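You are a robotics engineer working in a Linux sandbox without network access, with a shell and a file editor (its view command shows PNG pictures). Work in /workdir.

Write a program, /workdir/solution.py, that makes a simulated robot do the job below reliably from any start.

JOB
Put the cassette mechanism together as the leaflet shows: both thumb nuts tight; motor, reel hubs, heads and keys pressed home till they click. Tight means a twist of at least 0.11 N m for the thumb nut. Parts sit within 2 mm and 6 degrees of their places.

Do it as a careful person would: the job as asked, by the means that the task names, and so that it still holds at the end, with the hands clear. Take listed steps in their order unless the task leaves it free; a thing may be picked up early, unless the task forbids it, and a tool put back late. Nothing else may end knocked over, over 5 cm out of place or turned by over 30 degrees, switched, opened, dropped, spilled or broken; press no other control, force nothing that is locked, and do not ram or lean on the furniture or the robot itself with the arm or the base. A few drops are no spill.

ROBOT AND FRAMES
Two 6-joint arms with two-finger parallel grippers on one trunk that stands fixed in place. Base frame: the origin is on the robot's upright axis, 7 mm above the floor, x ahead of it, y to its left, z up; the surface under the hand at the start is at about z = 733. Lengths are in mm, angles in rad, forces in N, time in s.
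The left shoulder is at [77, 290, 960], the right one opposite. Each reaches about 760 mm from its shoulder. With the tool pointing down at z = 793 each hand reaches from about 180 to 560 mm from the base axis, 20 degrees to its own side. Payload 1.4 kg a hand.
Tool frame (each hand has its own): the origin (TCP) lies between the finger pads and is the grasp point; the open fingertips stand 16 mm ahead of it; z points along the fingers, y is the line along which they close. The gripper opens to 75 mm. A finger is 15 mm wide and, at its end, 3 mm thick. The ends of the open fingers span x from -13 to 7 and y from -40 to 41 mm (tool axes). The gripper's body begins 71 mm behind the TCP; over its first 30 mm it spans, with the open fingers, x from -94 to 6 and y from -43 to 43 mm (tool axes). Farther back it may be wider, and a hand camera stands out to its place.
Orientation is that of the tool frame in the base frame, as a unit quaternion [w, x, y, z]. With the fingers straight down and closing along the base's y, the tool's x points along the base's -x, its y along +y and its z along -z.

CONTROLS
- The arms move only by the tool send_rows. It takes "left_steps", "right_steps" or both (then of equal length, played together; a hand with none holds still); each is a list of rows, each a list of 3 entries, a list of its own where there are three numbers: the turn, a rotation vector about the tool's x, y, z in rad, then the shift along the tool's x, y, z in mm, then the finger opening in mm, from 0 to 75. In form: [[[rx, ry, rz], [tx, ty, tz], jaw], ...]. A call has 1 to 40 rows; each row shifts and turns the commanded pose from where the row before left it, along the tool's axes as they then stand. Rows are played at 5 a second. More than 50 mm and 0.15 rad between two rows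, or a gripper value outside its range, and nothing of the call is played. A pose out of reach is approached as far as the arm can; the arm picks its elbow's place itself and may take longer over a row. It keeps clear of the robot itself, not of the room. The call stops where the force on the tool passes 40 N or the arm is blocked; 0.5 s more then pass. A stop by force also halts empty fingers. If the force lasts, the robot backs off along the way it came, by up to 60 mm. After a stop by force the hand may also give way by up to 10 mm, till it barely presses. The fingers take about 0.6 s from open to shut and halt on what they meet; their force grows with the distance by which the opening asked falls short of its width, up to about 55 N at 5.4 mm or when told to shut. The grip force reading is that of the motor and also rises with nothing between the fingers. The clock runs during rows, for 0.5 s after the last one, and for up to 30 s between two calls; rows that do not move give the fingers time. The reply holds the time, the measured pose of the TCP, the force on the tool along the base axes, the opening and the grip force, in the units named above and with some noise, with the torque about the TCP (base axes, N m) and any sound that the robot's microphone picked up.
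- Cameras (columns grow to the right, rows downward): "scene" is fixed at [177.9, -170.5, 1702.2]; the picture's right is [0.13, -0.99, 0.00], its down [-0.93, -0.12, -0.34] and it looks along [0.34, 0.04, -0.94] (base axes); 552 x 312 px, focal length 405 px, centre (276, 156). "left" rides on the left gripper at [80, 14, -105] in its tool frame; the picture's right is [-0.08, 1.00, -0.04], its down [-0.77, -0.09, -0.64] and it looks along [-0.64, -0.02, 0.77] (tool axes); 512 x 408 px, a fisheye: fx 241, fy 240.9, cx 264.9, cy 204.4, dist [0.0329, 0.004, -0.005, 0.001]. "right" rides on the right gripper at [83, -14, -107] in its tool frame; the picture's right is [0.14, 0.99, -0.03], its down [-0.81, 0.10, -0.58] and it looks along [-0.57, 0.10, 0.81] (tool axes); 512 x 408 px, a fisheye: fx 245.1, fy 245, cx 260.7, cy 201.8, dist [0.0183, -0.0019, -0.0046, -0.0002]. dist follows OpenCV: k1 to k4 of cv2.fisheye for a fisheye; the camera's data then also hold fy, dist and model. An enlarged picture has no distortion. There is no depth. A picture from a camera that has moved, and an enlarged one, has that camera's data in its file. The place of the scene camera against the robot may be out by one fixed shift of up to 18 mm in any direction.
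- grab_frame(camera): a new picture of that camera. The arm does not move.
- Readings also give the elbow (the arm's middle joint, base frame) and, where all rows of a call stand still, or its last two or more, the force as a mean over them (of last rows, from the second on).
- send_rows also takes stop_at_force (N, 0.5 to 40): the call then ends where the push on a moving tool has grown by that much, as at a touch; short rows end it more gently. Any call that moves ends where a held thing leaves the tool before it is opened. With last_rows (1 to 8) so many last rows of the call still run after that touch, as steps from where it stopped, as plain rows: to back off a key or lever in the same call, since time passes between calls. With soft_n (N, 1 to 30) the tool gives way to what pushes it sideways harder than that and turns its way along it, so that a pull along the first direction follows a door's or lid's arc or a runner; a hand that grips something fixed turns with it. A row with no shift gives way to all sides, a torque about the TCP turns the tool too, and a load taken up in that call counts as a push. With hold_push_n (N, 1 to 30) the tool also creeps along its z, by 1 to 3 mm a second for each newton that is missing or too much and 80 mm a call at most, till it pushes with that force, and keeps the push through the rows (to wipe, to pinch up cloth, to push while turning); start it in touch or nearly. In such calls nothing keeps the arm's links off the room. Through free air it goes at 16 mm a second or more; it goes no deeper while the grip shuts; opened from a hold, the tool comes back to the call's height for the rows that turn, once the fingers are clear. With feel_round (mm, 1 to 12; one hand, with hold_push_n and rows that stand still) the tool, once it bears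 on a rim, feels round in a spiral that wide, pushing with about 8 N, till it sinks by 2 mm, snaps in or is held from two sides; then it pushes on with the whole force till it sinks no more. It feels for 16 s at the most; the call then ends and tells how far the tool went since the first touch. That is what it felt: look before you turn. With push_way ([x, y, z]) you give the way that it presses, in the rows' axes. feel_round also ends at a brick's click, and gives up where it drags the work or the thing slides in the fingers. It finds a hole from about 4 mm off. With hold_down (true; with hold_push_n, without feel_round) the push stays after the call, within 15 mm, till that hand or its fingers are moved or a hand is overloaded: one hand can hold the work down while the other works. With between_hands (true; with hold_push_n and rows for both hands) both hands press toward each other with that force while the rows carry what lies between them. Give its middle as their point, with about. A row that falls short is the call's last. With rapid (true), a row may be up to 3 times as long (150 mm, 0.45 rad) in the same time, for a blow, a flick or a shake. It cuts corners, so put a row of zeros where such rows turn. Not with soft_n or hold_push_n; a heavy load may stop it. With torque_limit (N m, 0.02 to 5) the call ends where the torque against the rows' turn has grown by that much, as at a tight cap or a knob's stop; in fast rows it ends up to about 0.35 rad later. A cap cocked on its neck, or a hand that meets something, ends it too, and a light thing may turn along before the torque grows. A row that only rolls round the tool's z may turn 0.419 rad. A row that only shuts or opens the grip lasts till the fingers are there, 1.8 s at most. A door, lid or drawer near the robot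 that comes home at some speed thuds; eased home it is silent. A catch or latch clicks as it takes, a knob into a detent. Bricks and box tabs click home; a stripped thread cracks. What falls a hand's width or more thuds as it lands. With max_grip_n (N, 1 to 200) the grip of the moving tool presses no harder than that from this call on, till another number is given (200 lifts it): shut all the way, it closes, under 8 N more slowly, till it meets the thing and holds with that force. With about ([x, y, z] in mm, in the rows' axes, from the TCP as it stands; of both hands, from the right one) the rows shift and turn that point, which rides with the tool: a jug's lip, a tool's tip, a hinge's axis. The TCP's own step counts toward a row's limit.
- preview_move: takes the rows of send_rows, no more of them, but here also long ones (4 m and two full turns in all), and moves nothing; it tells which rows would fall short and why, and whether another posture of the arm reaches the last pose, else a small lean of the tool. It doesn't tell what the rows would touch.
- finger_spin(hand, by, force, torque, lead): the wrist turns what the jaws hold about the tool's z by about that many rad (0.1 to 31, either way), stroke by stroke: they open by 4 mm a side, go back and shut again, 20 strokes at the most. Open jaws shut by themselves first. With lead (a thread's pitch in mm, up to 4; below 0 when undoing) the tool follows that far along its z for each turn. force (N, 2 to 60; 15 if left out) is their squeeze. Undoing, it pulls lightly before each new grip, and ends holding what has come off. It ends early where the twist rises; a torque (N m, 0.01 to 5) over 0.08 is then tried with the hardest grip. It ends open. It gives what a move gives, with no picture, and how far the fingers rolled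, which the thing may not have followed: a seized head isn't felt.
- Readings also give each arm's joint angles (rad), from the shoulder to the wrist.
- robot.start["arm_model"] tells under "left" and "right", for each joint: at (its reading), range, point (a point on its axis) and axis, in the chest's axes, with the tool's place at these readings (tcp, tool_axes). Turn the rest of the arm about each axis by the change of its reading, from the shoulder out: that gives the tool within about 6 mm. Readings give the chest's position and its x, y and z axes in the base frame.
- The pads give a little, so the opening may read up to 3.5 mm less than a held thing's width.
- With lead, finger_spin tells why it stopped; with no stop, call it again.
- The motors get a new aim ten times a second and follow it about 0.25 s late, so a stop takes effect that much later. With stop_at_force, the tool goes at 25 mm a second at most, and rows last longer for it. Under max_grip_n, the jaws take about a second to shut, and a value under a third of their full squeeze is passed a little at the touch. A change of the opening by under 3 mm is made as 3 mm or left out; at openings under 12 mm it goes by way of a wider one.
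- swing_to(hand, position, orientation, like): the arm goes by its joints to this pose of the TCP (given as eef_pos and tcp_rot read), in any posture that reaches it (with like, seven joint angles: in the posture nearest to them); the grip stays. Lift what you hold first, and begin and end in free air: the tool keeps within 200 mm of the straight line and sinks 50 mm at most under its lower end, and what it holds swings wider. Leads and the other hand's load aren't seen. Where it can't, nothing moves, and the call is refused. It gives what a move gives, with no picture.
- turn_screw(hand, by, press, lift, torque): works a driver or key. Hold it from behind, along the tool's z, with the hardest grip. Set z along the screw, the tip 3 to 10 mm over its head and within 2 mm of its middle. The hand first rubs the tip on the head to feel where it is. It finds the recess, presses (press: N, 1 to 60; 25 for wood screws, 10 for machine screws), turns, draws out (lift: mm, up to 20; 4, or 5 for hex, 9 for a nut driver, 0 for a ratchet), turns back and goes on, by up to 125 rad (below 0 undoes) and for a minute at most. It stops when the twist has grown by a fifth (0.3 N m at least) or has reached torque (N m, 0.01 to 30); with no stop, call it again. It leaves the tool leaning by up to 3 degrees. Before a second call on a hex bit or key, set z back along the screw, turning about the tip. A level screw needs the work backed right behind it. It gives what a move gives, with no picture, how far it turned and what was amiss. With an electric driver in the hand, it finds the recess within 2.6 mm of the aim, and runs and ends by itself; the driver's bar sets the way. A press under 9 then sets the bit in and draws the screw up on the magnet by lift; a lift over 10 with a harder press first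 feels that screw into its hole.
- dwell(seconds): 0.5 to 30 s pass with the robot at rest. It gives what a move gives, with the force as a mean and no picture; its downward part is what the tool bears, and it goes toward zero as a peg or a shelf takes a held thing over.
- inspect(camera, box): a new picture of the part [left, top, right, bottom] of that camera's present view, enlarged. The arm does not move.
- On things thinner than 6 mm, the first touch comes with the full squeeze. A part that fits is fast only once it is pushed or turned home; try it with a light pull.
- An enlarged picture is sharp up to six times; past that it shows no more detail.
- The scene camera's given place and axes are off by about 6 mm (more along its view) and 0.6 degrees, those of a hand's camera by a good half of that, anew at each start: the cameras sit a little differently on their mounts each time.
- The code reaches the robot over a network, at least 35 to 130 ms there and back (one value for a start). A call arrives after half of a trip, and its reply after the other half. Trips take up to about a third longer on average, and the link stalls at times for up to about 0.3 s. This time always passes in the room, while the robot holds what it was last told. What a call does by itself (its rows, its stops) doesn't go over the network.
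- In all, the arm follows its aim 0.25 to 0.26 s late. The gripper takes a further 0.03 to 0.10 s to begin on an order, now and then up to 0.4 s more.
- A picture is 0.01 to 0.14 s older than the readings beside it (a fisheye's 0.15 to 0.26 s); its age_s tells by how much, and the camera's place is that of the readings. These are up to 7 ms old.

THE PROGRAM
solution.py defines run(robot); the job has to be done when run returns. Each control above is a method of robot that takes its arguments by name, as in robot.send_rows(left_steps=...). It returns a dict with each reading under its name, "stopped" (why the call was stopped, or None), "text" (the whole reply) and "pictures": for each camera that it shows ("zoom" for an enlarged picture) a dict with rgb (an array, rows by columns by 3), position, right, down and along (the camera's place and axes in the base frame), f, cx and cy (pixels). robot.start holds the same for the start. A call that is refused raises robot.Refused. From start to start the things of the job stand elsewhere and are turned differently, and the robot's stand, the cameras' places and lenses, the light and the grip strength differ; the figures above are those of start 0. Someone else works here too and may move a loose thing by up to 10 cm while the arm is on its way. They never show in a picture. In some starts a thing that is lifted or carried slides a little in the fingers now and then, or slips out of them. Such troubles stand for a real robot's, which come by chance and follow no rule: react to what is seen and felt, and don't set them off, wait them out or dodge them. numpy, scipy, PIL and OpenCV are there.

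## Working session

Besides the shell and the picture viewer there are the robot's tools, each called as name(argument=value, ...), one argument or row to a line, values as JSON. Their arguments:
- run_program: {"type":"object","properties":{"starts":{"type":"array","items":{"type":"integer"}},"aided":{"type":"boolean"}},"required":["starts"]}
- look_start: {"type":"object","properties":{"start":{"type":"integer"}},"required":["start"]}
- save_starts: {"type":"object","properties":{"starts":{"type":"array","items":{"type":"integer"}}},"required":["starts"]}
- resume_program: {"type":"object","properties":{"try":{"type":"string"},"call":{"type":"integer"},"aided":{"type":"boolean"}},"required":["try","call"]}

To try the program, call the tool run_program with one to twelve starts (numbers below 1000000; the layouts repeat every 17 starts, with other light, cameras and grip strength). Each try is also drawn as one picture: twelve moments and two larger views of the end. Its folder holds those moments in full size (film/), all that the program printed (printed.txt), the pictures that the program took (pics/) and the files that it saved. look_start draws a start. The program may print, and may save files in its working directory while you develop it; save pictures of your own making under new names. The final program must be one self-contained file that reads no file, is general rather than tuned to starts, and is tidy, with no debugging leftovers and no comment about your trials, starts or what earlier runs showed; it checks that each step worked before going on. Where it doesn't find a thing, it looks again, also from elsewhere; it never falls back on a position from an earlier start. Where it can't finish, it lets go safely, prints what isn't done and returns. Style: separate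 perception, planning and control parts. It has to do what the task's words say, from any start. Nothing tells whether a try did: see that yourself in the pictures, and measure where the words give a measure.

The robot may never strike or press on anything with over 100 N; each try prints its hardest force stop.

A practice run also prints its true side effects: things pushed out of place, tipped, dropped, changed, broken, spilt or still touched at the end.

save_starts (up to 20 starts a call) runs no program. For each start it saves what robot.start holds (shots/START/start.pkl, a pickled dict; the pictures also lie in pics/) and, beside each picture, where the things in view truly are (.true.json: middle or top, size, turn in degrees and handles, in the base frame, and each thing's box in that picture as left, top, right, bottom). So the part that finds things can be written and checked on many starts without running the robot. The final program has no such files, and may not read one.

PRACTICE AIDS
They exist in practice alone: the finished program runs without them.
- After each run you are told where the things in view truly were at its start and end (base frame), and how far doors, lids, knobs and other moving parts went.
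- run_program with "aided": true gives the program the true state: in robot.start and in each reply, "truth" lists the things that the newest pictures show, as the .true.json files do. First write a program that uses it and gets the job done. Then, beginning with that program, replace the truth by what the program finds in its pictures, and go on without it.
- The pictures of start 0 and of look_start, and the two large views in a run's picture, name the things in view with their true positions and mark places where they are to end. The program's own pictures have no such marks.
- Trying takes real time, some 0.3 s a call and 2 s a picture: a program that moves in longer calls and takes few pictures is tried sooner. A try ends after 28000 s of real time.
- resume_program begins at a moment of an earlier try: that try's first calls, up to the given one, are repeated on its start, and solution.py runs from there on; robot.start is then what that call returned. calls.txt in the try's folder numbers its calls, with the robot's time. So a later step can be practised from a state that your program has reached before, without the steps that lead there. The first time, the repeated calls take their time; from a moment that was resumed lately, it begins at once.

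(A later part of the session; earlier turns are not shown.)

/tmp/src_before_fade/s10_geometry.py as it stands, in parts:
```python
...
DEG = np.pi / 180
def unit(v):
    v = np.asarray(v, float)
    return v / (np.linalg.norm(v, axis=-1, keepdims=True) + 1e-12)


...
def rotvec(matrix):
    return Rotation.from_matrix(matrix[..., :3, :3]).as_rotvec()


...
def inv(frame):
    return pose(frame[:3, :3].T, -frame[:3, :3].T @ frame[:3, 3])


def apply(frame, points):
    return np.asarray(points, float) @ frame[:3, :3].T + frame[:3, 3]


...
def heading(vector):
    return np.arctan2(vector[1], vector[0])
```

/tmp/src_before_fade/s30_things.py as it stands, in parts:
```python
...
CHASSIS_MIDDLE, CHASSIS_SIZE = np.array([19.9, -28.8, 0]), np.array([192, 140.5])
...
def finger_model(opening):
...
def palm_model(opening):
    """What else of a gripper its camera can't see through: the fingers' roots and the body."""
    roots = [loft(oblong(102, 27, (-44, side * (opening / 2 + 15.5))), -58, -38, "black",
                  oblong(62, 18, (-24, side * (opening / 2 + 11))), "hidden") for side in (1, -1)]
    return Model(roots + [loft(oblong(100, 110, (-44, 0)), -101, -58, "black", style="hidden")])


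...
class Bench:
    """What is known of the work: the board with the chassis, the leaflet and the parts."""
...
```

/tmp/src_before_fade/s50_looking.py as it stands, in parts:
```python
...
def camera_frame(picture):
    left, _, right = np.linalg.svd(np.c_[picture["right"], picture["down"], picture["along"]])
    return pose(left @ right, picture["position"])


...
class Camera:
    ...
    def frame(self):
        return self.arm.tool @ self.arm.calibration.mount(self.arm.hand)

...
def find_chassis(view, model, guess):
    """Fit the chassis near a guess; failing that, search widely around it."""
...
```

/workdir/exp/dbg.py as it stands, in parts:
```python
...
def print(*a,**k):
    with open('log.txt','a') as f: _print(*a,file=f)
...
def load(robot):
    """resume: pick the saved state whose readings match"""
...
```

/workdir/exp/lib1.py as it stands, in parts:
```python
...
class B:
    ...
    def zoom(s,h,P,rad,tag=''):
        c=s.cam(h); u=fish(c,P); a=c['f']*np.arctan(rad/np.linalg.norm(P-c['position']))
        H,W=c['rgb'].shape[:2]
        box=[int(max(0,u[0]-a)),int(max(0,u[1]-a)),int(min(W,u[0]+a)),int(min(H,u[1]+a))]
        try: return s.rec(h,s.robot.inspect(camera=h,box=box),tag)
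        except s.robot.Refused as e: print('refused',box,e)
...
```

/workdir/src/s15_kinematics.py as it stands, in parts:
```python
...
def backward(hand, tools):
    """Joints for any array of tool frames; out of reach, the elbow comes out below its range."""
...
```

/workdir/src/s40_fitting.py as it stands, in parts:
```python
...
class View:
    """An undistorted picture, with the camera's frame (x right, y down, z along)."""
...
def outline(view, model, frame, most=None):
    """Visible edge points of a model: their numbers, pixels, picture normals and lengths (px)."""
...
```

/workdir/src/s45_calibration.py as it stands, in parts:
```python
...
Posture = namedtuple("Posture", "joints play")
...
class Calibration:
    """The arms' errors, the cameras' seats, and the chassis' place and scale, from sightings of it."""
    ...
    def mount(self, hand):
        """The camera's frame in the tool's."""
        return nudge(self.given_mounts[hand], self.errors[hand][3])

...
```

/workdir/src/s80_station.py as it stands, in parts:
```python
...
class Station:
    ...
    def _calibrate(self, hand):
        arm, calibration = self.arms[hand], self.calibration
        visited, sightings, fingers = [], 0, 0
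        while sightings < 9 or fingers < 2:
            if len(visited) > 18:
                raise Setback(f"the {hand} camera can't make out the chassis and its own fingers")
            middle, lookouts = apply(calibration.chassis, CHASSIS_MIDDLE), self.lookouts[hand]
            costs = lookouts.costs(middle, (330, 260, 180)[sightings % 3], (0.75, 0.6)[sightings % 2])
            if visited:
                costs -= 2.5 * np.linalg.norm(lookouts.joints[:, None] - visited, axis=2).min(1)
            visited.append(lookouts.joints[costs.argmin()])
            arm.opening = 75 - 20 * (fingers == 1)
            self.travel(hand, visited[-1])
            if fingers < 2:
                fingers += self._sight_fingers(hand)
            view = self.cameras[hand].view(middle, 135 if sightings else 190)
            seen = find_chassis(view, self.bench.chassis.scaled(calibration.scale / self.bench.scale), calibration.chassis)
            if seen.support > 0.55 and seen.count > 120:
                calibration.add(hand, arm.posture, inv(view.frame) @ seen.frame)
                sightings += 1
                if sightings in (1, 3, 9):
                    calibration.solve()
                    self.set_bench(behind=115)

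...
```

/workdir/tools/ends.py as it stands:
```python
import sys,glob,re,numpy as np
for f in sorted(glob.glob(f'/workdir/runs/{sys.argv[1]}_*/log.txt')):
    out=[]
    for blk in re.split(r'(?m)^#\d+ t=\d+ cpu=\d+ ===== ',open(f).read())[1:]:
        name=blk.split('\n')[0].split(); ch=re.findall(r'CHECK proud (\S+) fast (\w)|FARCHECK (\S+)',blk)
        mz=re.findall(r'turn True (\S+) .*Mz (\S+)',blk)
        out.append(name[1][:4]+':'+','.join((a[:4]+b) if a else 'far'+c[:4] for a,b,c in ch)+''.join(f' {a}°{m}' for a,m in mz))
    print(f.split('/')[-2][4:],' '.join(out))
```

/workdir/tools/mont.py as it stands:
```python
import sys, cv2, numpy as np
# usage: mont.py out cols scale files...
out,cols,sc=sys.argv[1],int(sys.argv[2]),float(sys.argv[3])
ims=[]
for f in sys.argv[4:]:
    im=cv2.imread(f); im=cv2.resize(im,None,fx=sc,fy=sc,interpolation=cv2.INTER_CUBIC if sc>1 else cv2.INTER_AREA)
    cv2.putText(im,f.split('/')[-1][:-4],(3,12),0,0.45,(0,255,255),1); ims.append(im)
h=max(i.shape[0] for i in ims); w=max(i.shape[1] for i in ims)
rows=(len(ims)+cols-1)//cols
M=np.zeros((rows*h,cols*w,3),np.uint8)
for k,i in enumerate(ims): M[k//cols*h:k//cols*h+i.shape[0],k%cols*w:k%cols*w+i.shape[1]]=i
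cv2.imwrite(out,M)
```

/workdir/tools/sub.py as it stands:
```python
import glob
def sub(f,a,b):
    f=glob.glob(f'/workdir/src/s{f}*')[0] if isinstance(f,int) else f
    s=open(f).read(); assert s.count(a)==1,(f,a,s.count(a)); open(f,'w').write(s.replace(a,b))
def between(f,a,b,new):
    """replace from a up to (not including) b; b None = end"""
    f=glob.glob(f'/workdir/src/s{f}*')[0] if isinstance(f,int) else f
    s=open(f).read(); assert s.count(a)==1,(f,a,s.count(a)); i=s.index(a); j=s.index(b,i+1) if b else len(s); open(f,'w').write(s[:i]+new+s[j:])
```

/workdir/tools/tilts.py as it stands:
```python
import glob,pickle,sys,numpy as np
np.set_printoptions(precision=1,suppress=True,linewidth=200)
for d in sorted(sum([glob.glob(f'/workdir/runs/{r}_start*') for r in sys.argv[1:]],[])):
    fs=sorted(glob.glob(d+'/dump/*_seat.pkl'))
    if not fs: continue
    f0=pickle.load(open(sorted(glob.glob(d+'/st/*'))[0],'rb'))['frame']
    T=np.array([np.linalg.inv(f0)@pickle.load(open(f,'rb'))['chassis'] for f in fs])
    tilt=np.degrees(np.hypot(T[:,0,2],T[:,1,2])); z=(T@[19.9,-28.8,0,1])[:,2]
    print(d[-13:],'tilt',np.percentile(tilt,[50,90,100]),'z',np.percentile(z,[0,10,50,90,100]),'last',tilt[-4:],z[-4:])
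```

```bash
cd /workdir && cat runs/051_start241/log.txt | cut -c1-200; ls runs/051_start241 runs/051_start241/pics runs/051_start241/ov runs/051_start241/dump | head -120; cat src/s50*.py
```

```text
Stopped: the right camera can't make out the chassis and its own fingers. Not done: all parts.
#47 t=93 cpu=12 END
runs/051_start241:
calib.pkl
calls.txt
film
film.png
log.txt
pics
printed.txt
solution.py

runs/051_start241/pics:
000_left.json
000_left.png
000_right.json
000_right.png
000_scene.json
000_scene.png
003_left.json
003_left.png
004_right.json
004_right.png
010_zoom.json
010_zoom.png
011_zoom.json
011_zoom.png
014_zoom.json
014_zoom.png
015_zoom.json
015_zoom.png
018_zoom.json
018_zoom.png
020_zoom.json
020_zoom.png
023_zoom.json
023_zoom.png
025_zoom.json
025_zoom.png
028_zoom.json
028_zoom.png
030_zoom.json
030_zoom.png
033_zoom.json
033_zoom.png
036_zoom.json
036_zoom.png
038_zoom.json
038_zoom.png
041_zoom.json
041_zoom.png
043_zoom.json
043_zoom.png
046_zoom.json
046_zoom.png
048_zoom.json
048_zoom.png
051_zoom.json
051_zoom.png
054_zoom.json
054_zoom.png
056_zoom.json
056_zoom.png
059_zoom.json
059_zoom.png
# =====================================================================================
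# PERCEPTION: taking pictures; finding the fingers, the board and the chassis
# =====================================================================================


def camera_frame(picture):
    left, _, right = np.linalg.svd(np.c_[picture["right"], picture["down"], picture["along"]])
    return pose(left @ right, picture["position"])


def fisheye_pixels(lens, points):
    """Where points in the camera's frame lie in its plain picture."""
    x, y, z = np.moveaxis(points, -1, 0)
    aside = np.hypot(x, y) + 1e-9
    angle = np.arctan2(aside, z)
    spread = angle * np.polyval(np.r_[lens["dist"][::-1], 1], np.minimum(angle, 1.5) ** 2) / aside
    return np.stack([lens["cx"] + lens["f"] * spread * x, lens["cy"] + lens["fy"] * spread * y], -1)


class Camera:
    """A hand's camera."""

    def __init__(self, robot, arm):
        self.robot, self.arm = robot, arm
        self.lens = robot.start["pictures"][arm.hand]

    @property
    def frame(self):
        return self.arm.tool @ self.arm.calibration.mount(self.arm.hand)

    def whole(self):
        return self.robot.grab_frame(camera=self.arm.hand)["pictures"][self.arm.hand]

    def view(self, point, radius):
        """An enlarged view of what lies within radius of a point."""
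        frame = self.frame
        local = apply(inv(frame), point)
        size = np.array(self.lens["rgb"].shape[1::-1])
        half = np.clip(self.lens["f"] * np.arctan(radius / np.linalg.norm(local)), size[0] / 12, 150)
        middle = np.clip(fisheye_pixels(self.lens, local), half + (40, 0), size - half - (40, 0))
        box = [int(edge) for edge in np.r_[middle - half, middle + half]]
        view = View(self.robot.inspect(camera=self.arm.hand, box=box)["pictures"]["zoom"], frame)
        view.screens = [(finger_model(self.arm.width), self.arm.tool, 0.8), (palm_model(self.arm.width), self.arm.tool, 0)]
        return view


def find_fingers(view, tool, opening):
    """Fit the fingers as their own camera sees them."""
    view.screens = []
    model = finger_model(opening)
    edges = EdgeMap(view, apply(tool, model.middle), 0.9, level=False)
    guesses = edges.best(model, [shift(view.frame[:3, 2] * depth) @ tool for depth in np.arange(-12, 13, 3)], 16, 3)
    return max((fit([view], model, guess, stiffness(0.006, 6), anchor=tool) for _, guess in guesses),
               key=lambda result: result.support)


def find_board(pictures):
    """The chassis' frame, roughly, from where the green board lies in fisheye pictures."""
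    cell, level = 5.0, 745.0
    steps = np.arange(-750, 750, cell)
    points = np.stack(np.broadcast_arrays(450 + steps, steps[:, None], level), -1)
    total, count = np.zeros((2,) + points.shape[:2], np.float32)
    for picture in pictures:
        local = apply(inv(camera_frame(picture)), points)
        colours = cv2.remap(picture["rgb"].astype(np.float32), fisheye_pixels(picture, local).astype(np.float32), None,
                            cv2.INTER_LINEAR)
        seen = (colours.sum(2) > 90) & (local[..., 2] > 50)
        green = np.log((colours[..., 1] + 10) / (colours[..., 0] + 10))
        total += np.clip(green - np.median(green[seen]), 0, 0.25) * seen
        count += seen
    green, found = total / np.maximum(count, 1), []
    for degrees in range(-75, 76, 2):
        warp = cv2.getRotationMatrix2D((len(steps) / 2,) * 2, degrees, 1)
        turned = cv2.warpAffine(green, warp, green.shape)
        board, around, chassis = (cv2.boxFilter(turned, -1, (int(a / cell) | 1, int(b / cell) | 1), normalize=False)
                                  for a, b in ((290, 695), (370, 775), (135, 185)))
        _, score, _, where = cv2.minMaxLoc(2 * board - around - 2 * chassis)
        middle = points[0, 0] + np.r_[cv2.invertAffineTransform(warp) @ (*where, 1) * cell, -BOARD_TOP]
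        found.append((score, pose(rot((degrees - 90) * DEG * EZ), middle) @ shift(-CHASSIS_MIDDLE)))
    return max(found, key=lambda pair: pair[0])[1]


def find_chassis(view, model, guess):
    """Fit the chassis near a guess; failing that, search widely around it."""
    reaches = (15, 10, 7, 5, 3, 2, 2)
    result = fit([view], model, guess, stiffness(0.03, 10), reaches)
    if result.support > 0.6:
        return result
    edges = EdgeMap(view, apply(guess, model.middle), 3)
    guesses = [guess @ turn(degrees * DEG * EZ, model.middle) @ shift(0, 0, rise)
               for degrees in range(-15, 16, 3) for rise in range(-30, 31, 15)]
    return max([result] + [fit([view], model, frame, stiffness(0.06, 15), reaches)
                           for _, frame in edges.best(model, guesses, 30, 4)], key=lambda result: result.support)


def refind_chassis(close, wide, model, guess):
    """Fit the chassis, a few mm from a guess, in a close and a wide view from one place.
    Edges right before the lens are left out, as they are too round there."""
    model = model.keeping(np.linalg.norm(apply(guess, model.points) - wide.eye, axis=1) > 65)
    results = []
    for k, way in enumerate((0 * EZ, EZ, -EZ, EY, -EY, EX, -EX)):
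        prior, reach, off = (stiffness(0.02, 5), 20, 4) if k % 2 else (stiffness(0.01, 3), 14, 3)
        rough = fit([wide], model, guess @ shift(off * way), prior, np.geomspace(reach, 3, 5), guess)
        results.append(fit([close, wide], model, rough.frame, prior, (5, 3, 2, 2), guess))
    return max(results, key=lambda result: result.support)


def leaflet_frame(bench, behind, aside=0.0, yaw=0.0):
    """The leaflet's frame if it stands so far behind the chassis."""
    return bench.frame @ shift(20 + aside, behind, TABLE_TOP * bench.scale) @ turn(yaw * EZ) @ turn(LEAFLET_LEAN * EX)


def find_leaflet(views, bench):
    """Fit the leaflet's place and size; it stands on the table behind the board."""
    model = Model(leaflet_solids(), 3)
    prior = stiffness((0.002, 0.002, 0.1), (20, 20, 0.5), leaflet_frame(bench, 165))
    fits = []
    for view, aside in itertools.product(views, (-90, 0, 90)):
        edges = EdgeMap(view, apply(leaflet_frame(bench, 165, aside), model.middle), 4.5)
        guesses = [leaflet_frame(bench, behind, aside, yaw * DEG) for behind in (140, 190) for yaw in range(-24, 25, 4)]
        for size in (0.88, 0.92, 0.96, 1.0, 1.04):
            frame = edges.best(model.scaled(size), guesses, 13, 1)[0][1]
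            result = fit(views, model.scaled(size), frame, prior, (10, 8, 6, 4, 3, 3), resize=True)
            fits.append(result._replace(scale=size * result.scale))
    return max(fits, key=lambda result: result.count)


def read_key_order(view, leaflet):
    """The keys from left to right by their colours in the leaflet's last drawing; None if it isn't clear."""
    model = Model(top_view_solids()).scaled(leaflet.scale)
    _, guess = EdgeMap(view, apply(leaflet.frame, model.middle), 1.2).place(model, leaflet.frame, 16)
    drawing = fit([view], model, guess, stiffness(0.03, 15), (10, 7, 5, 3, 2))
    rim = np.array([(x, y) for x in (-3.5, -2, 2, 3.5) for y in (-3, 3)])
    pixels = view.project(apply(drawing.frame, leaflet.scale * np.insert(np.array(DRAWN_KEYS)[:, None] + rim, 2, 0, 2)))
    if drawing.support < 0.4 or not view.shows(pixels).all():
        return None
    colours = np.log(np.median(cv2.remap(view.rgb, pixels.astype(np.float32), None, cv2.INTER_LINEAR), 1) + 10.0)
    redness = colours[:, 0] - colours[:, 1]
    green, *plain, red = np.argsort(redness)
    grey, white = sorted(plain, key=lambda k: colours[k].sum())
    if min(redness[red] - redness[grey], redness[grey] - redness[green], (colours[white] - colours[grey]).mean()) < 0.1:
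        return None
    return [{red: "record key", green: "play key", grey: "wind key", white: "stop key"}[k] for k in range(4)]

ls: cannot access 'runs/051_start241/ov': No such file or directory
ls: cannot access 'runs/051_start241/dump': No such file or directory
```

```bash
cd /workdir && ls -l --time-style=full-iso runs/051_*/film.png runs/051_*/solution.py runs/051_*/log.txt | cut -c25-; python3 tools/mont.py /tmp/m.png 7 0.45 runs/051_start241/pics/00[34]*.png runs/051_start241/pics/*zoom.png
```

```text
 1447687 1970-01-01 00:00:00.000000000 +0000 runs/051_start186/film.png
   53962 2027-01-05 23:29:02.021440223 +0000 runs/051_start186/log.txt
  154520 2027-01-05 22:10:33.530748068 +0000 runs/051_start186/solution.py
 1333650 1970-01-01 00:00:00.000000000 +0000 runs/051_start204/film.png
   44144 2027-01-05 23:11:12.940173692 +0000 runs/051_start204/log.txt
  154520 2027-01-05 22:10:53.713591635 +0000 runs/051_start204/solution.py
 1275798 1970-01-01 00:00:00.000000000 +0000 runs/051_start206/film.png
   48647 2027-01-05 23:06:06.008187476 +0000 runs/051_start206/log.txt
  154520 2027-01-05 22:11:21.783342989 +0000 runs/051_start206/solution.py
 1268218 1970-01-01 00:00:00.000000000 +0000 runs/051_start213/film.png
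   43941 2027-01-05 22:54:45.112218055 +0000 runs/051_start213/log.txt
  154520 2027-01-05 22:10:46.829076920 +0000 runs/051_start213/solution.py
 1495086 1970-01-01 00:00:00.000000000 +0000 runs/051_start220/film.png
   56482 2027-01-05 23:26:32.840132381 +0000 runs/051_start220/log.txt
  154520 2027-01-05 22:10:53.550718762 +0000 runs/051_start220/solution.py
 1340151 1970-01-01 00:00:00.000000000 +0000 runs/051_start241/film.png
     115 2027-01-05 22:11:58.548333316 +0000 runs/051_start241/log.txt
  154520 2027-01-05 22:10:47.835766790 +0000 runs/051_start241/solution.py
```

View /tmp/m.png

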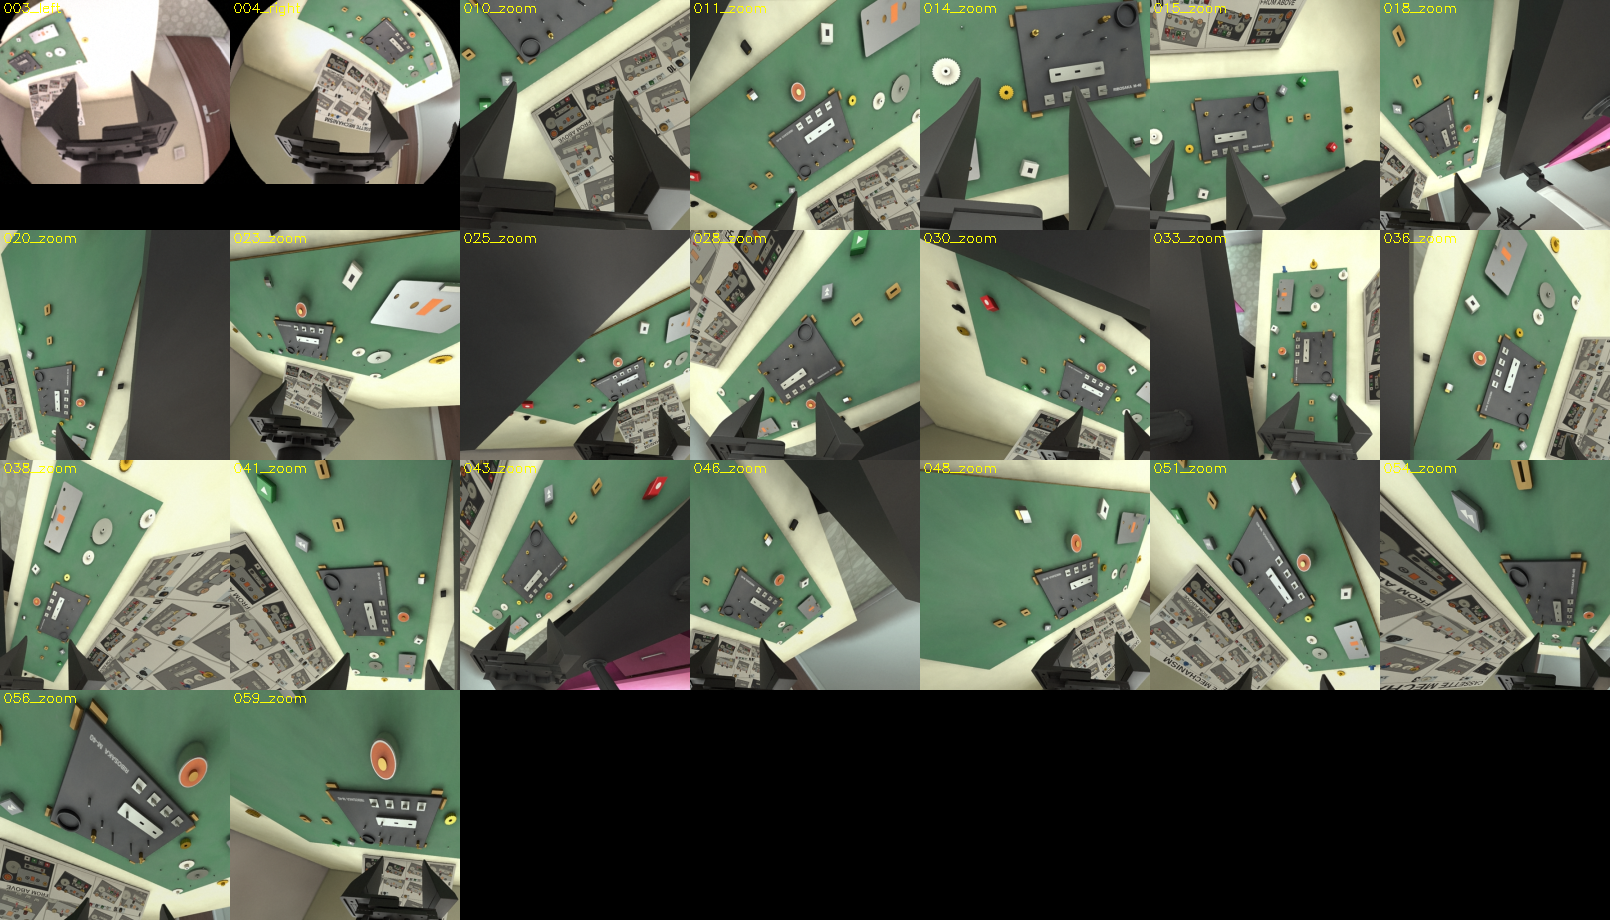

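```bash
cd /workdir; cat src/s45*.py; cat tools/fake.py; sed -n 1,25p runs/051_start241/calls.txt | cut -c1-150; cat runs/051_start241/pics/011_zoom.json; python3 - <<'EOF'
import pickle,numpy as np
np.set_printoptions(precision=2,suppress=True)
d=pickle.load(open('/workdir/runs/051_start241/calib.pkl','rb'))
print(len(d['sightings']),len(d['fingers']),d['chassis'],d['scale'])
for s in d['sightings']: print(s)
EOF
```

```text
# =====================================================================================
# PERCEPTION: where the hands truly are
# =====================================================================================

# What the motors tell of an arm: its joints, and the side (-1..1) of its play that each lies on.
Posture = namedtuple("Posture", "joints play")
Sighting = namedtuple("Sighting", "hand posture seen")  # seen: the chassis, at unit scale, from the camera


def gravity_torques(hand, joints):
    """Rough torques (N m) of the arm's own weight on its joints."""
    frames = link_frames(hand, joints)
    pivots = [ARM_BASE[hand]] + [frame[..., :3, 3] for frame in frames[:5]]
    middles = [(a + b) / 2 for a, b in zip(pivots, pivots[1:])] + [(frames[5] @ (-40, 0, -105, 1))[..., :3]]
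    weights = 0.00981 * np.array([0, 1.5, 1.0, 0.45, 0.4, 0.7])
    torques = []
    for k, axis in enumerate(JOINT_AXES):
        lever = sum(w * (middle - pivots[k]) for w, middle in zip(weights[k:], middles[k:]))
        torques.append(lever[..., 0] * frames[k][..., 1, axis] - lever[..., 1] * frames[k][..., 0, axis])
    return np.stack(torques, -1)


def base_alignment():
    """The step of an arm's base that best makes up for joint offsets and sag over the workspace."""
    by_base, by_joints = [], []
    for place in itertools.product((210, 370), (-130, 130), (-160, -40)):
        tool = pose(TOOL_DOWN, ARM_BASE["left"] + place)
        joints = backward("left", tool)
        moves = jacobian("left", joints, tool[:3, 3])[3:]
        by_base.append(np.c_[np.cross(np.eye(3), place).T, np.eye(3)])
        by_joints.append(np.c_[moves, moves * gravity_torques("left", joints)])
    return -np.linalg.pinv(np.vstack(by_base)) @ np.vstack(by_joints)


class Calibration:
    """The arms' errors, the cameras' seats, and the chassis' place and scale, from sightings of it."""

    # Rows: joint offsets, sag for each N m, play (degrees); steps of the camera and the base (degrees, mm).
    UNITS = np.array([[DEG] * 6] * 3 + [[DEG] * 3 + [1] * 3] * 2)
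    USUAL = UNITS * [[0] * 6, [0, 0.06, 0.04, 0.5, 1.1, 0], [-0.12, -0.03, 0, -0.01, -0.03, -0.05], [0] * 6, [0] * 6]
    SPREAD = UNITS * [[1, 0.7, 0.7, 2.5, 2.5, 3.5], [1e-3, 0.05, 0.08, 0.4, 0.4, 0.1],
                      [0.04, 0.02, 0.02, 0.02, 0.02, 0.02], [0.25] * 3 + [4] * 3, [0.4] * 3 + [2.5] * 3]

    def __init__(self, mounts):
        self.given_mounts = mounts
        self.errors = {hand: self.USUAL.copy() for hand in SIDES}
        self.alignment = base_alignment()
        self.chassis, self.scale = np.eye(4), 0.96
        self.sightings = []
        self.finger_fits = []  # (hand, the tool from the camera, root of the information)

    def mount(self, hand):
        """The camera's frame in the tool's."""
        return nudge(self.given_mounts[hand], self.errors[hand][3])

    def _base(self, hand):
        step = self.alignment @ self.errors[hand][:2].ravel() + self.errors[hand][4]
        return shift(step[3:]) @ turn(step[:3], ARM_BASE[hand])

    @staticmethod
    def _share(hand, base, joints):
        """How much of the base's step shows at the tool: less and less toward full stretch, if it leads along the arm."""
        x, y, z = apply(base, ARM_BASE[hand]) - ARM_BASE[hand]
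        half_bend = (joints[..., 2] - STRAIGHT_ELBOW) / 2
        azimuth, pitch = joints[..., 0], joints[..., 1] + half_bend
        along = np.abs(np.sin(pitch) * (x * np.cos(azimuth) + y * np.sin(azimuth)) + np.cos(pitch) * z)
        most = np.maximum(40 * np.sin(half_bend), 4.5)
        return (most / np.maximum(along, most))[..., None, None]

    def _true_joints(self, hand, posture):
        offsets, sag, play = self.errors[hand][:3]
        return posture.joints + offsets + sag * gravity_torques(hand, posture.joints) + play * posture.play

    def tool(self, hand, posture):
        base, tools = self._base(hand), forward(hand, self._true_joints(hand, posture))
        return tools + self._share(hand, base, posture.joints) * (base @ tools - tools)

    def motor_joints(self, hand, tools, play=0.0):
        """What the motors read when the tool truly is at these frames."""
        base = self._base(hand)
        back = inv(base) @ tools - tools
        joints = backward(hand, tools + back)
        for _ in range(4):
            wanted = backward(hand, tools + self._share(hand, base, joints) * back)
            joints = joints + wanted - self._true_joints(hand, Posture(joints, play))
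        return joints

    def add(self, hand, posture, seen):
        self.sightings.append(Sighting(hand, posture, pose(seen[:3, :3], seen[:3, 3] / self.scale)))

    def solve(self):
        stacks = {}
        for hand in SIDES:
            own = [s for s in self.sightings if s.hand == hand]
            if own:
                stacks[hand] = (Posture(*np.swapaxes([s.posture for s in own], 0, 1)), np.array([s.seen for s in own]))

        def misfit(x):
            self.chassis, self.scale = pose(rot(x[3] * DEG * EZ), x[:3]), x[4] / 100
            self.errors = dict(zip(SIDES, self.USUAL + self.SPREAD * x[5:].reshape(2, 5, 6)))
            terms = [x[5:], [(self.scale - 0.96) / 0.05], 1e-3 * (x - start)[:4]]
            for hand, (postures, seen) in stacks.items():
                seen = seen.copy()
                seen[:, :3, 3] *= self.scale
                off = shift(-CHASSIS_MIDDLE) @ inv(self.chassis) @ self.tool(hand, postures) @ self.mount(hand)
                off = off @ seen @ shift(CHASSIS_MIDDLE)
                doubt = 0.3 + np.linalg.norm(seen[:, :3, 3], axis=1, keepdims=True) / 1000
                scaled = np.c_[rotvec(off) / 0.007 / doubt, off[:, :3, 3] / doubt].ravel()
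                terms.append(scaled / (1 + (scaled / 3) ** 2) ** 0.3)
            for hand, seen, root in self.finger_fits:
                terms.append(root @ step_between(seen, inv(self.mount(hand))))
            return np.concatenate(terms)

        start = np.r_[self.chassis[:3, 3], heading(self.chassis[:3, 0]) / DEG, self.scale * 100,
                      np.ravel([(self.errors[hand] - self.USUAL) / self.SPREAD for hand in SIDES])]
        misfit(least_squares(misfit, start, method="lm", ftol=1e-4, x_scale=1.0).x)


exec(open('/workdir/tools/load.py').read())
def restore(path):
    d=pickle.load(open(path,'rb')); c=Calibration(d['mounts']); c.errors=d['errors']; c.chassis=d['chassis']; c.scale=d['scale']
    b=Bench(d['frame'],d['scale'],Fit(*d['leaflet']))
    for n,f,s,*l in d['parts']: b.parts.append(Part(b.kinds[n],f,*(l or [1]))); b.parts[-1].seat=s and Seat(*s[:4])
    return c,b,d
def mkview(d):
    v=View(dict(rgb=cv2.imdecode(d['png'],1),f=d['f'],cx=d['cx'],cy=d['cy']),d['frame']); v.tool=d['tool']; v.width=d['width']
    v.screens=[(finger_model(d['width']),d['tool'],.8),(palm_model(d['width']),d['tool'],0)]; return v
def tname(n): return {'motor':'drive motor'}.get(n,n+' cap'*('key' in n))
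def istrue(truth,name,frame,mid):
    for t in truth.get(tname(name),[]):
        if np.linalg.norm(mid-t['centre'])<13 and abs(np.arccos(np.clip(frame[2,2],-1,1))/DEG-t['tilt'])<15: return mid-t['centre']
def ground(b):
    for p in b.parts:
        if not p.seat:
            h=min(p.kind.foot(p.frame)-b.floors(p.middle,p.kind.model.radius),key=abs)
            p.frame=shift(0,0,-h)@p.frame
_restore=restore
def restore(path):
    c,b,d=_restore(path); ground(b); return c,b,d
1 2.2 s send_rows
2 3.9 s send_rows
3 4.0 s grab_frame
4 4.0 s grab_frame
5 5.9 s send_rows
6 7.7 s send_rows
7 11.1 s send_rows
8 11.2 s inspect
9 11.4 s inspect
10 18.1 s send_rows
11 18.1 s inspect
12 18.3 s inspect
13 23.5 s send_rows
14 23.6 s inspect
15 27.2 s send_rows
16 27.3 s inspect
17 31.3 s send_rows
18 31.3 s inspect
19 34.5 s send_rows
20 34.5 s inspect
21 41.2 s send_rows
22 41.2 s inspect
23 46.2 s send_rows
24 46.2 s inspect
25 50.7 s send_rows
{"position": [249.2, -172.5, 1065.9], "right": [0.6168, 0.7226, 0.3121], "down": [0.4793, -0.6593, 0.5793], "along": [0.6244, -0.2077, -0.753], "f": 260.6, "cx": 300.6, "cy": 446.6, "age_s": 0.202}3 2 [[  -0.21    0.98    0.    392.8 ]
 [  -0.98   -0.21    0.   -145.55]
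 [   0.      0.      1.    749.64]
 [   0.      0.      0.      1.  ]] 0.9239336746182063
('right', (array([ 1.2 , -0.02,  1.83,  1.12,  0.55,  0.5 ]), array([ 1.,  1., -1.,  1.,  1.,  1.])), array([[  -0.63,   -0.66,   -0.41,  -45.73],
       [  -0.59,    0.05,    0.81, -230.89],
       [  -0.52,    0.75,   -0.42,  388.32],
       [   0.  ,    0.  ,    0.  ,    1.  ]]))
('right', (array([ 0.41, -0.26,  2.46,  0.29, -0.06,  0.05]), array([ 1., -1.,  1., -1.,  1.,  1.])), array([[  -0.79,   -0.61,   -0.01,   -3.77],
       [  -0.18,    0.22,    0.96, -132.96],
       [  -0.58,    0.76,   -0.29,  272.78],
       [   0.  ,    0.  ,    0.  ,    1.  ]]))
('right', (array([0.66, 0.33, 2.07, 0.45, 0.45, 0.84]), array([ 1.,  1., -1.,  1.,  1.,  1.])), array([[ -0.99,   0.01,  -0.12, -12.22],
       [ -0.11,   0.4 ,   0.91, -70.72],
       [  0.06,   0.92,  -0.39, 222.54],
       [  0.  ,   0.  ,   0.  ,   1.  ]]))
```

```bash
cd /workdir && cat > /tmp/b.py <<'EOF'
exec(open('/workdir/tools/fake.py').read())
import json
np.set_printoptions(precision=2,suppress=True,linewidth=170)
for r in ('048_start173','049_start224','051_start241'):
    try:
        d=pickle.load(open(f'runs/{r}/calib.pkl','rb')); print(r,d['chassis'][:3,3],heading(d['chassis'][:3,0])/DEG,d['scale']); print(d['errors']['right']/Calibration.UNITS)
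    except Exception as e: print(e)
c=Calibration(d['mounts']); c.errors=d['errors']; c.chassis=d['chassis']; c.scale=d['scale']
b=Bench(c.chassis,c.scale,None)
ims=[]
for f in sorted(glob.glob('runs/051_start241/pics/*zoom.png')):
    if f[-12:-9] in('010','014'): continue
    p=json.load(open(f[:-3]+'json')); p['rgb']=cv2.imread(f)[...,::-1].copy()
    j=backward('right',camera_frame(p)@inv(d['mounts']['right']))
    tool=c.tool('right',Posture(j,0.)); v=View(p,tool@c.mount('right'))
    v.screens=[(finger_model(55),tool,.8),(palm_model(55),tool,0)]
    r=find_chassis(v,b.chassis,c.chassis)
    mid=apply(c.chassis,CHASSIS_MIDDLE)
    print(f[-12:-9],j,round(r.support,2),round(r.count),(r.frame-c.chassis)[:3,3],rotvec(r.frame@inv(c.chassis))/DEG,round(np.linalg.norm(mid-v.eye)),round(unit(mid-v.eye)[2],2),p['f'])
    im=v.rgb[...,::-1].copy()
    for fr,col in((c.chassis,(255,255,0)),(r.frame,(255,0,255))):
        px=np.round(outline(v,b.chassis,fr)[1]).astype(int); im[px[:,1],px[:,0]]=col
    ims.append(im)
cv2.imwrite('/tmp/m.png',np.vstack([np.hstack(ims[k:k+3]) for k in range(0,6,3)]))
EOF
python3 /tmp/b.py; grep -n "class Lookouts" -A62 src/s60*.py
```

```text
[Errno 2] No such file or directory: 'runs/048_start173/calib.pkl'
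[Errno 2] No such file or directory: 'runs/049_start224/calib.pkl'
051_start241 [ 392.8  -145.55  749.64] -102.29423341203776 0.9239336746182063
[[-0.   -0.36  0.05 -0.28  0.93  0.19]
 [ 0.    0.05  0.03  0.05  1.05 -0.  ]
 [-0.12 -0.03 -0.   -0.01 -0.03 -0.05]
 [-0.24 -0.12 -0.18  4.6   2.47  0.23]
 [ 0.27 -0.29 -0.    0.   -0.   -0.  ]]
011 [ 0.1  -0.07  2.    0.92 -0.21  0.92] 0.84 124 [-0.77  2.63 -3.87] [0.32 0.35 0.14] 337 -0.95 260.6
015 [ 1.06  0.64  1.39  1.31  0.57 -1.63] 0.81 114 [-0.31 -0.45 -0.29] [-0.72  0.6   0.13] 362 -0.89 330.1
018 [-0.02  0.27  1.63  1.21 -0.51 -0.84] 0.78 78 [ 0.41 -2.86  3.95] [-0.05  0.19 -0.72] 343 -0.79 182.4
020 [ 0.91 -0.22  2.15  0.93  0.51 -0.26] 0.84 83 [ 1.04  1.18 -1.29] [ 0.77 -0.37 -0.01] 364 -0.84 203.9
023 [0.95 0.42 1.59 1.25 0.69 1.28] 0.81 86 [-2.88 -2.98 -0.51] [-0.65  0.4  -0.37] 312 -0.69 161.8
025 [ 0.78 -0.47  2.5   0.57  0.29  1.29] 0.82 77 [ 2.41  0.54 -2.75] [-0.04 -0.71 -0.26] 336 -0.69 184.9
028 [ 0.75 -0.11  2.39  0.56  0.22 -1.43] 0.8 113 [ 1.54  1.74 -1.54] [ 1.32  0.16 -0.17] 281 -0.94 238.4
030 [ 0.6   0.37  1.56  1.23 -0.04  0.41] 0.84 83 [ 0.77  0.07 -5.02] [ 0.04  0.21 -0.26] 331 -0.91 190.2
033 [-0.5   0.42  2.09  0.88 -0.64  1.3 ] 0.77 87 [-2.97 -1.79  7.16] [ 0.29  0.18 -0.34] 300 -0.86 174.4
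036 [-0.47 -0.56  2.47  0.95 -0.68  1.02] 0.83 122 [-0.41  3.61 -1.3 ] [ 0.72 -1.19  0.18] 393 -0.87 332.4
038 [ 0.11  0.2   1.74  1.34 -0.24  1.59] 0.77 69 [-6.83  2.21 -2.13] [-1.13  0.99 -0.21] 346 -1.0 189.4
041 [ 0.29 -0.48  2.18  1.16 -0.27 -0.87] 0.76 117 [1.11 3.15 0.61] [ 0.8  -0.51  0.07] 397 -0.77 348.6
043 [ 0.83  0.24  1.72  1.14  0.03 -1.18] 0.71 78 [1.37 2.22 0.46] [-0.93  0.56 -0.01] 311 -1.0 167.5
046 [ 0.05  0.13  1.92  0.92 -0.3  -0.17] 0.84 90 [ 1.13  1.41 -1.62] [ 0.98 -0.97 -0.28] 314 -0.83 187.8
048 [-0.19 -0.23  2.49  0.37 -0.69  0.44] 0.81 100 [ 1.8   0.41 -1.23] [ 0.39 -1.1  -0.36] 295 -0.77 181.2
051 [ 1.2  -0.02  1.83  1.12  0.55  0.5 ] 0.81 142 [ 1.22  0.4  -0.36] [-0.07 -0.43 -0.04] 398 -0.76 314.0
054 [ 0.32 -0.04  2.42  0.39 -0.43 -0.86] 0.74 112 [1.8  1.11 0.43] [ 0.61 -0.61 -0.17] 229 -0.69 186.1
056 [ 0.41 -0.26  2.46  0.29 -0.06  0.05] 0.77 205 [ 1.54  0.61 -0.13] [ 0.21 -0.75 -0.11] 256 -0.74 325.2
059 [0.66 0.33 2.07 0.45 0.45 0.85] 0.77 143 [-0.3   0.53 -0.49] [-0.32  0.19 -0.13] 200 -0.7 178.9
188:class Lookouts:
189-    """A stock of safe postures above the bench, from which to choose where a hand's camera looks from."""
190-
191-    BEST_SIGHT = unit([0, -0.35, 1])  # in the camera's frame, clear of the fingers
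192-    RIGHTMOST = 620  # from the chassis; farther on the table ends at a wall
193-
194-    def __init__(self, hand, room):
195-        draw = np.random.default_rng(1).uniform
196-        count = 12000
197-        joints = draw((-1.5, -0.6, 0.7, 0, -0.7, -1.7), (1.5, 1.3, 2.6, 0, 0.7, 1.7), (count, 6))
198-        joints[:, 3] = np.pi - draw(-0.3, 1.1, count) - joints[:, 1] - joints[:, 2]
199-        tools = room.calibration.tool(hand, Posture(joints, 0.0))
200-        height, aside = tools[:, 2, 3] - room.bench.board_top, tools[:, 1, 3] * SIDES[hand]
201-        good = np.flatnonzero((joint_room(joints) > 0.1) & (height < 260) & (aside > -120) & (aside < 470)
202-                              & (tools[:, 0, 3] > 220))
203-        points = np.vstack([room.FINGERS[::3], room.bodies[hand]])
204-        good = good[room.clearance(cv2.dilate(room.transit, np.ones((51, 51), np.uint8)), tools[good], points, 75) > 45]
205-        good = good[placed(inv(room.bench.frame) @ tools[good], points, 75)[0].max(1) < self.RIGHTMOST]
206-        self.joints, self.cameras = joints[good], tools[good] @ room.calibration.mount(hand)
207-
208-    def sight(self, points, normal=EZ):
209-        """For each lookout and point of a surface: its distance, the sine of the view's slope, its angle off the best line."""
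210-        rays = np.reshape(points, (1, -1, 3)) - self.cameras[:, None, :3, 3]
211-        distance = np.linalg.norm(rays, axis=2)
212-        along = (rays * (self.cameras[:, None, :3, :3] @ self.BEST_SIGHT)).sum(2) / distance
213-        return distance, -rays @ normal / distance, np.arccos(np.clip(along, -1, 1))
214-
215-    def costs(self, point, distance, steepness, normal=EZ):
216-        """How poorly each lookout shows a point from about that far, and at least that steeply."""
217-        away, slope, off = (column[:, 0] for column in self.sight(point, normal))
218-        return (np.log(away / distance) / 0.25) ** 2 + (off / 0.3) ** 4 + (np.maximum(steepness - slope, 0) / 0.12) ** 2
219-
220-
221-# =====================================================================================
222-# PLANNING: how to take a part, and where to
223-# =====================================================================================
224-
225-EASY_GAP, TIGHT_GAP = 10.0, 4.5  # how much wider than a part the fingers open
226-TIP_CLEARANCE = 0.8
227-REGRASP_COST, AWKWARD = 6.0, 8.0
228-
229-# grasp: the tool in the part's frame; release: the tool's frame where it lets go, or None for the seat;
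230-# cost: how awkward the part is to take like this; grounded: whether the fingers have to rest on what lies beside it.
231-Carry = namedtuple("Carry", "hand grasp width opening release cost grounded", defaults=[False])
232-
233-
234-def finite(costs):
235-    """The flat indices and the values of the finite costs."""
236-    where = np.flatnonzero(np.isfinite(costs)).astype(np.int32)
237-    return where, costs.ravel()[where].astype(np.float32)
238-
239-
240-class Grasps:
241-    """The ways to hold a kind of part, by grip and side, by angle round the closing line, and by place on the pads."""
242-
243-    STEP = 7.5 * DEG
244-
245-    def __init__(self, kind):
246-        frames, costs, widths = [], [], []
247-        fineness = 2 if kind.fiddly else 1
248-        on_pad = np.array([(x, 0, z) for x in np.linspace(-4.5, 3, 3 * fineness + 1) for z in np.linspace(11, 17, 4 * fineness + 1)])
249-        for grip, side in itertools.product(kind.grips, (1, -1)):
250-            if kind.round and grip.axis == 1 and side < 0:
```

View /tmp/m.png

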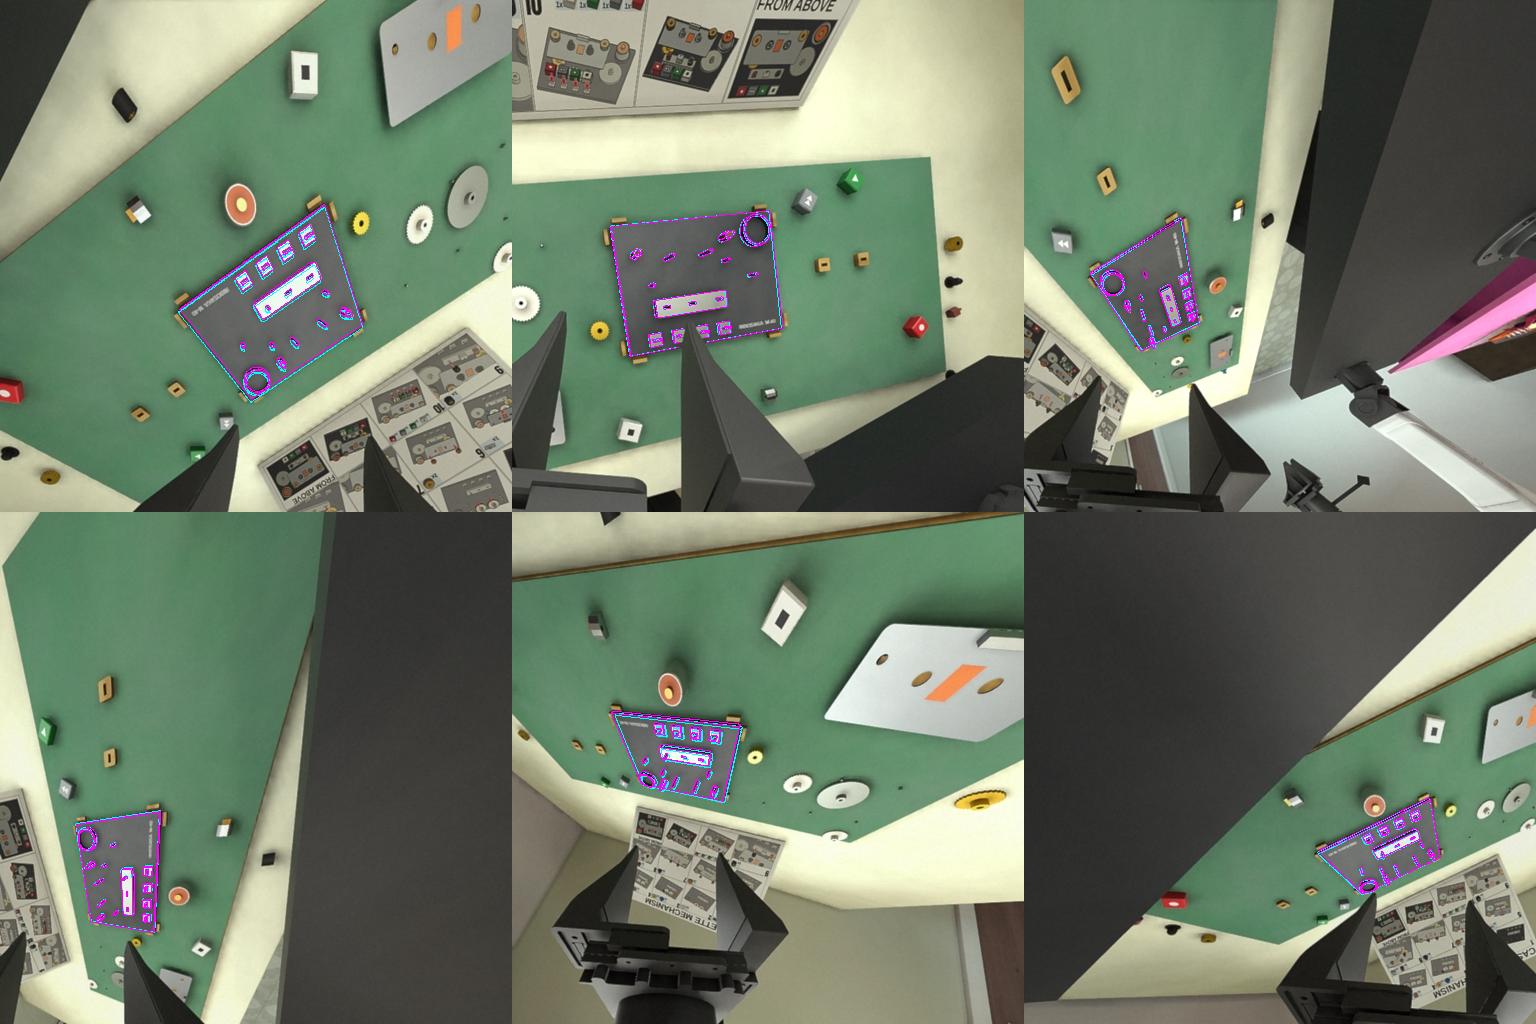

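```bash
cd /workdir && grep -m1 -H " order " runs/0[345]*/log.txt | sed 's/runs.//; s/.log.txt//' | awk '{printf "%s ", $1} END {print ""}'; python3 - <<'EOF'
exec(open('tools/sub.py').read())
sub(80,"if len(visited) > 18:","if len(visited) > 30:")
sub(80,"(330, 260, 180)[sightings % 3], (0.75, 0.6)[sightings % 2])","(330, 260, 180)[len(visited) % 3], (0.75, 0.6)[len(visited) % 2])")
sub(80,"seen.count > 120:","seen.count > (110 if sightings else 60):")
EOF
python3 tools/ends.py 051; python3 tools/tilts.py 051
```

```text
030_start34:#54 030_start35:#58 030_start37:#54 030_start38:#53 030_start42:#54 030_start43:#53 032_start35:#0 033_start51:#54 033_start53:#55 033_start54:#56 033_start57:#55 033_start58:#58 033_start60:#53 034_start45:#0 035_start45:#0 036_start64:#54 036_start65:#56 036_start66:#59 036_start67:#55 036_start68:#56 036_start71:#54 037_start69:#56 037_start72:#53 037_start73:#53 037_start76:#54 037_start78:#55 037_start79:#53 037_start80:#54 037_start84:#53 039_start101:#55 039_start118:#53 040_start135:#53 040_start152:#53 041_start135:#53 041_start152:#53 042_start153:#54 042_start154:#58 042_start156:#54 042_start157:#53 042_start159:#55 042_start168:#55 044_start156:#54 044_start173:#54 044_start190:#54 044_start207:#54 045_start156:#54 045_start162:#53 045_start164:#53 045_start167:#54 045_start171:#54 045_start173:#54 048_start173:#54 048_start175:#53 048_start177:#56 048_start178:#54 048_start180:#55 048_start189:#53 049_start179:#54 049_start182:#56 049_start183:#54 049_start186:#53 049_start187:#56 049_start224:#56 050_start101:#55 050_start118:#53 050_start186:#53 050_start203:#53 051_start186:#53 051_start204:#54 051_start206:#53 051_start213:#53 051_start220:#53 
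start186 pinc: reel:1.06F reel:0.85F idle:0.12F cam:0.67F moto:1.14T flyw:3.43F,0.37F deck:0.42F thum:4.66F,2.93T 33°-0.06 4°-0.03 thum:4.38F,-0.8T 61°0.05 4°-0.04 reel:-0.7T reel:-0.8T eras:0.39T play:NoneT pinc:-0.7F stop:0.04T wind:2.2T play:-0.7T reco:-1.2T
start204 reel:0.14F reel:0.24F idle:0.08F cam:0.2F moto:1.37T flyw:5.21F,-0.2F deck:-0.6F thum:2.24F,-0.3T 50°-0.04 7°-0.05 thum:2.32F,-0.2T 57°-0.02 15°-0.07 reel:-0.4T reel:-0.7T eras:1.09T play:1.32T pinc:-0.3F stop:0.12T play:-0.2T wind:-0.0T reco:0.52T
start206 reel:0.68F reel:0.11F idle:-0.1F cam:-0.1F moto:0.86T flyw:0.72F deck:-1.3F thum:4.07F,-1.6T 161°0.0 13°-0.04 thum:4.8F,-0.9T 10°-0.04 1°-0.04 reel:-0.7T reel:-0.2T eras:0.48T play:0.18T pinc:-0.3F stop:-0.1T play:0.02T wind:-0.8T reco:-1.8T
start213 reel:0.31F reel:0.76F idle:-0.0F cam:0.24F moto:2.92T flyw:4.63F,-0.0F deck:-1.7F thum:3.41F,1.65T 28°-0.04 2°0.0 thum:4.4F,-0.2T 42°-0.07 4°-0.08 reel:-0.6T reel:0.02T eras:0.36T play:0.14T pinc:0.25F stop:0.03T wind:-0.5T play:-0.4T reco:1.66T
start220 play: pinc: reel:1.56F reel:0.79F idle:0.5F cam:0.71F moto:1.02T flyw:5.56F,1.6F deck:-0.0F thum:4.6F,0.31T 34°-0.09 3°-0.06 thum:4.61F,-0.5T 71°-0.02 2°-0.03 reel:-0.6T reel:-0.1T eras:0.69T play:0.45T pinc:0.1F stop:-0.1T wind:1.01T play:-0.7T reco:-1.7T
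start241 
/051_start186 tilt [0.3 0.6 0.8] z [-1.8 -1.  -0.2  0.5  2.2] last [0.5 0.4 0.7 0.7] [1.4 0.2 1.4 2.2]
/051_start204 tilt [0.3 0.6 1.5] z [-1.4 -0.7  0.3  1.1  1.6] last [0.3 0.4 0.5 1.5] [-0.8  0.1 -0.6 -1.4]
/051_start206 tilt [0.4 0.8 2.2] z [-3.  -1.9 -0.8  0.2  0.9] last [0.5 0.9 2.2 0.8] [-0.5 -0.  -0.9  0.6]
/051_start213 tilt [0.4 0.9 1.3] z [-1.8 -1.3 -0.3  0.3  1.8] last [0.2 0.5 0.5 0.6] [ 0.4 -0.5 -1.4 -0.9]
/051_start220 tilt [0.3 0.7 0.9] z [-2.2 -1.6 -0.6  0.3  2.2] last [0.5 0.4 0.6 0.9] [ 0.3 -0.4  0.1  0.9]
```

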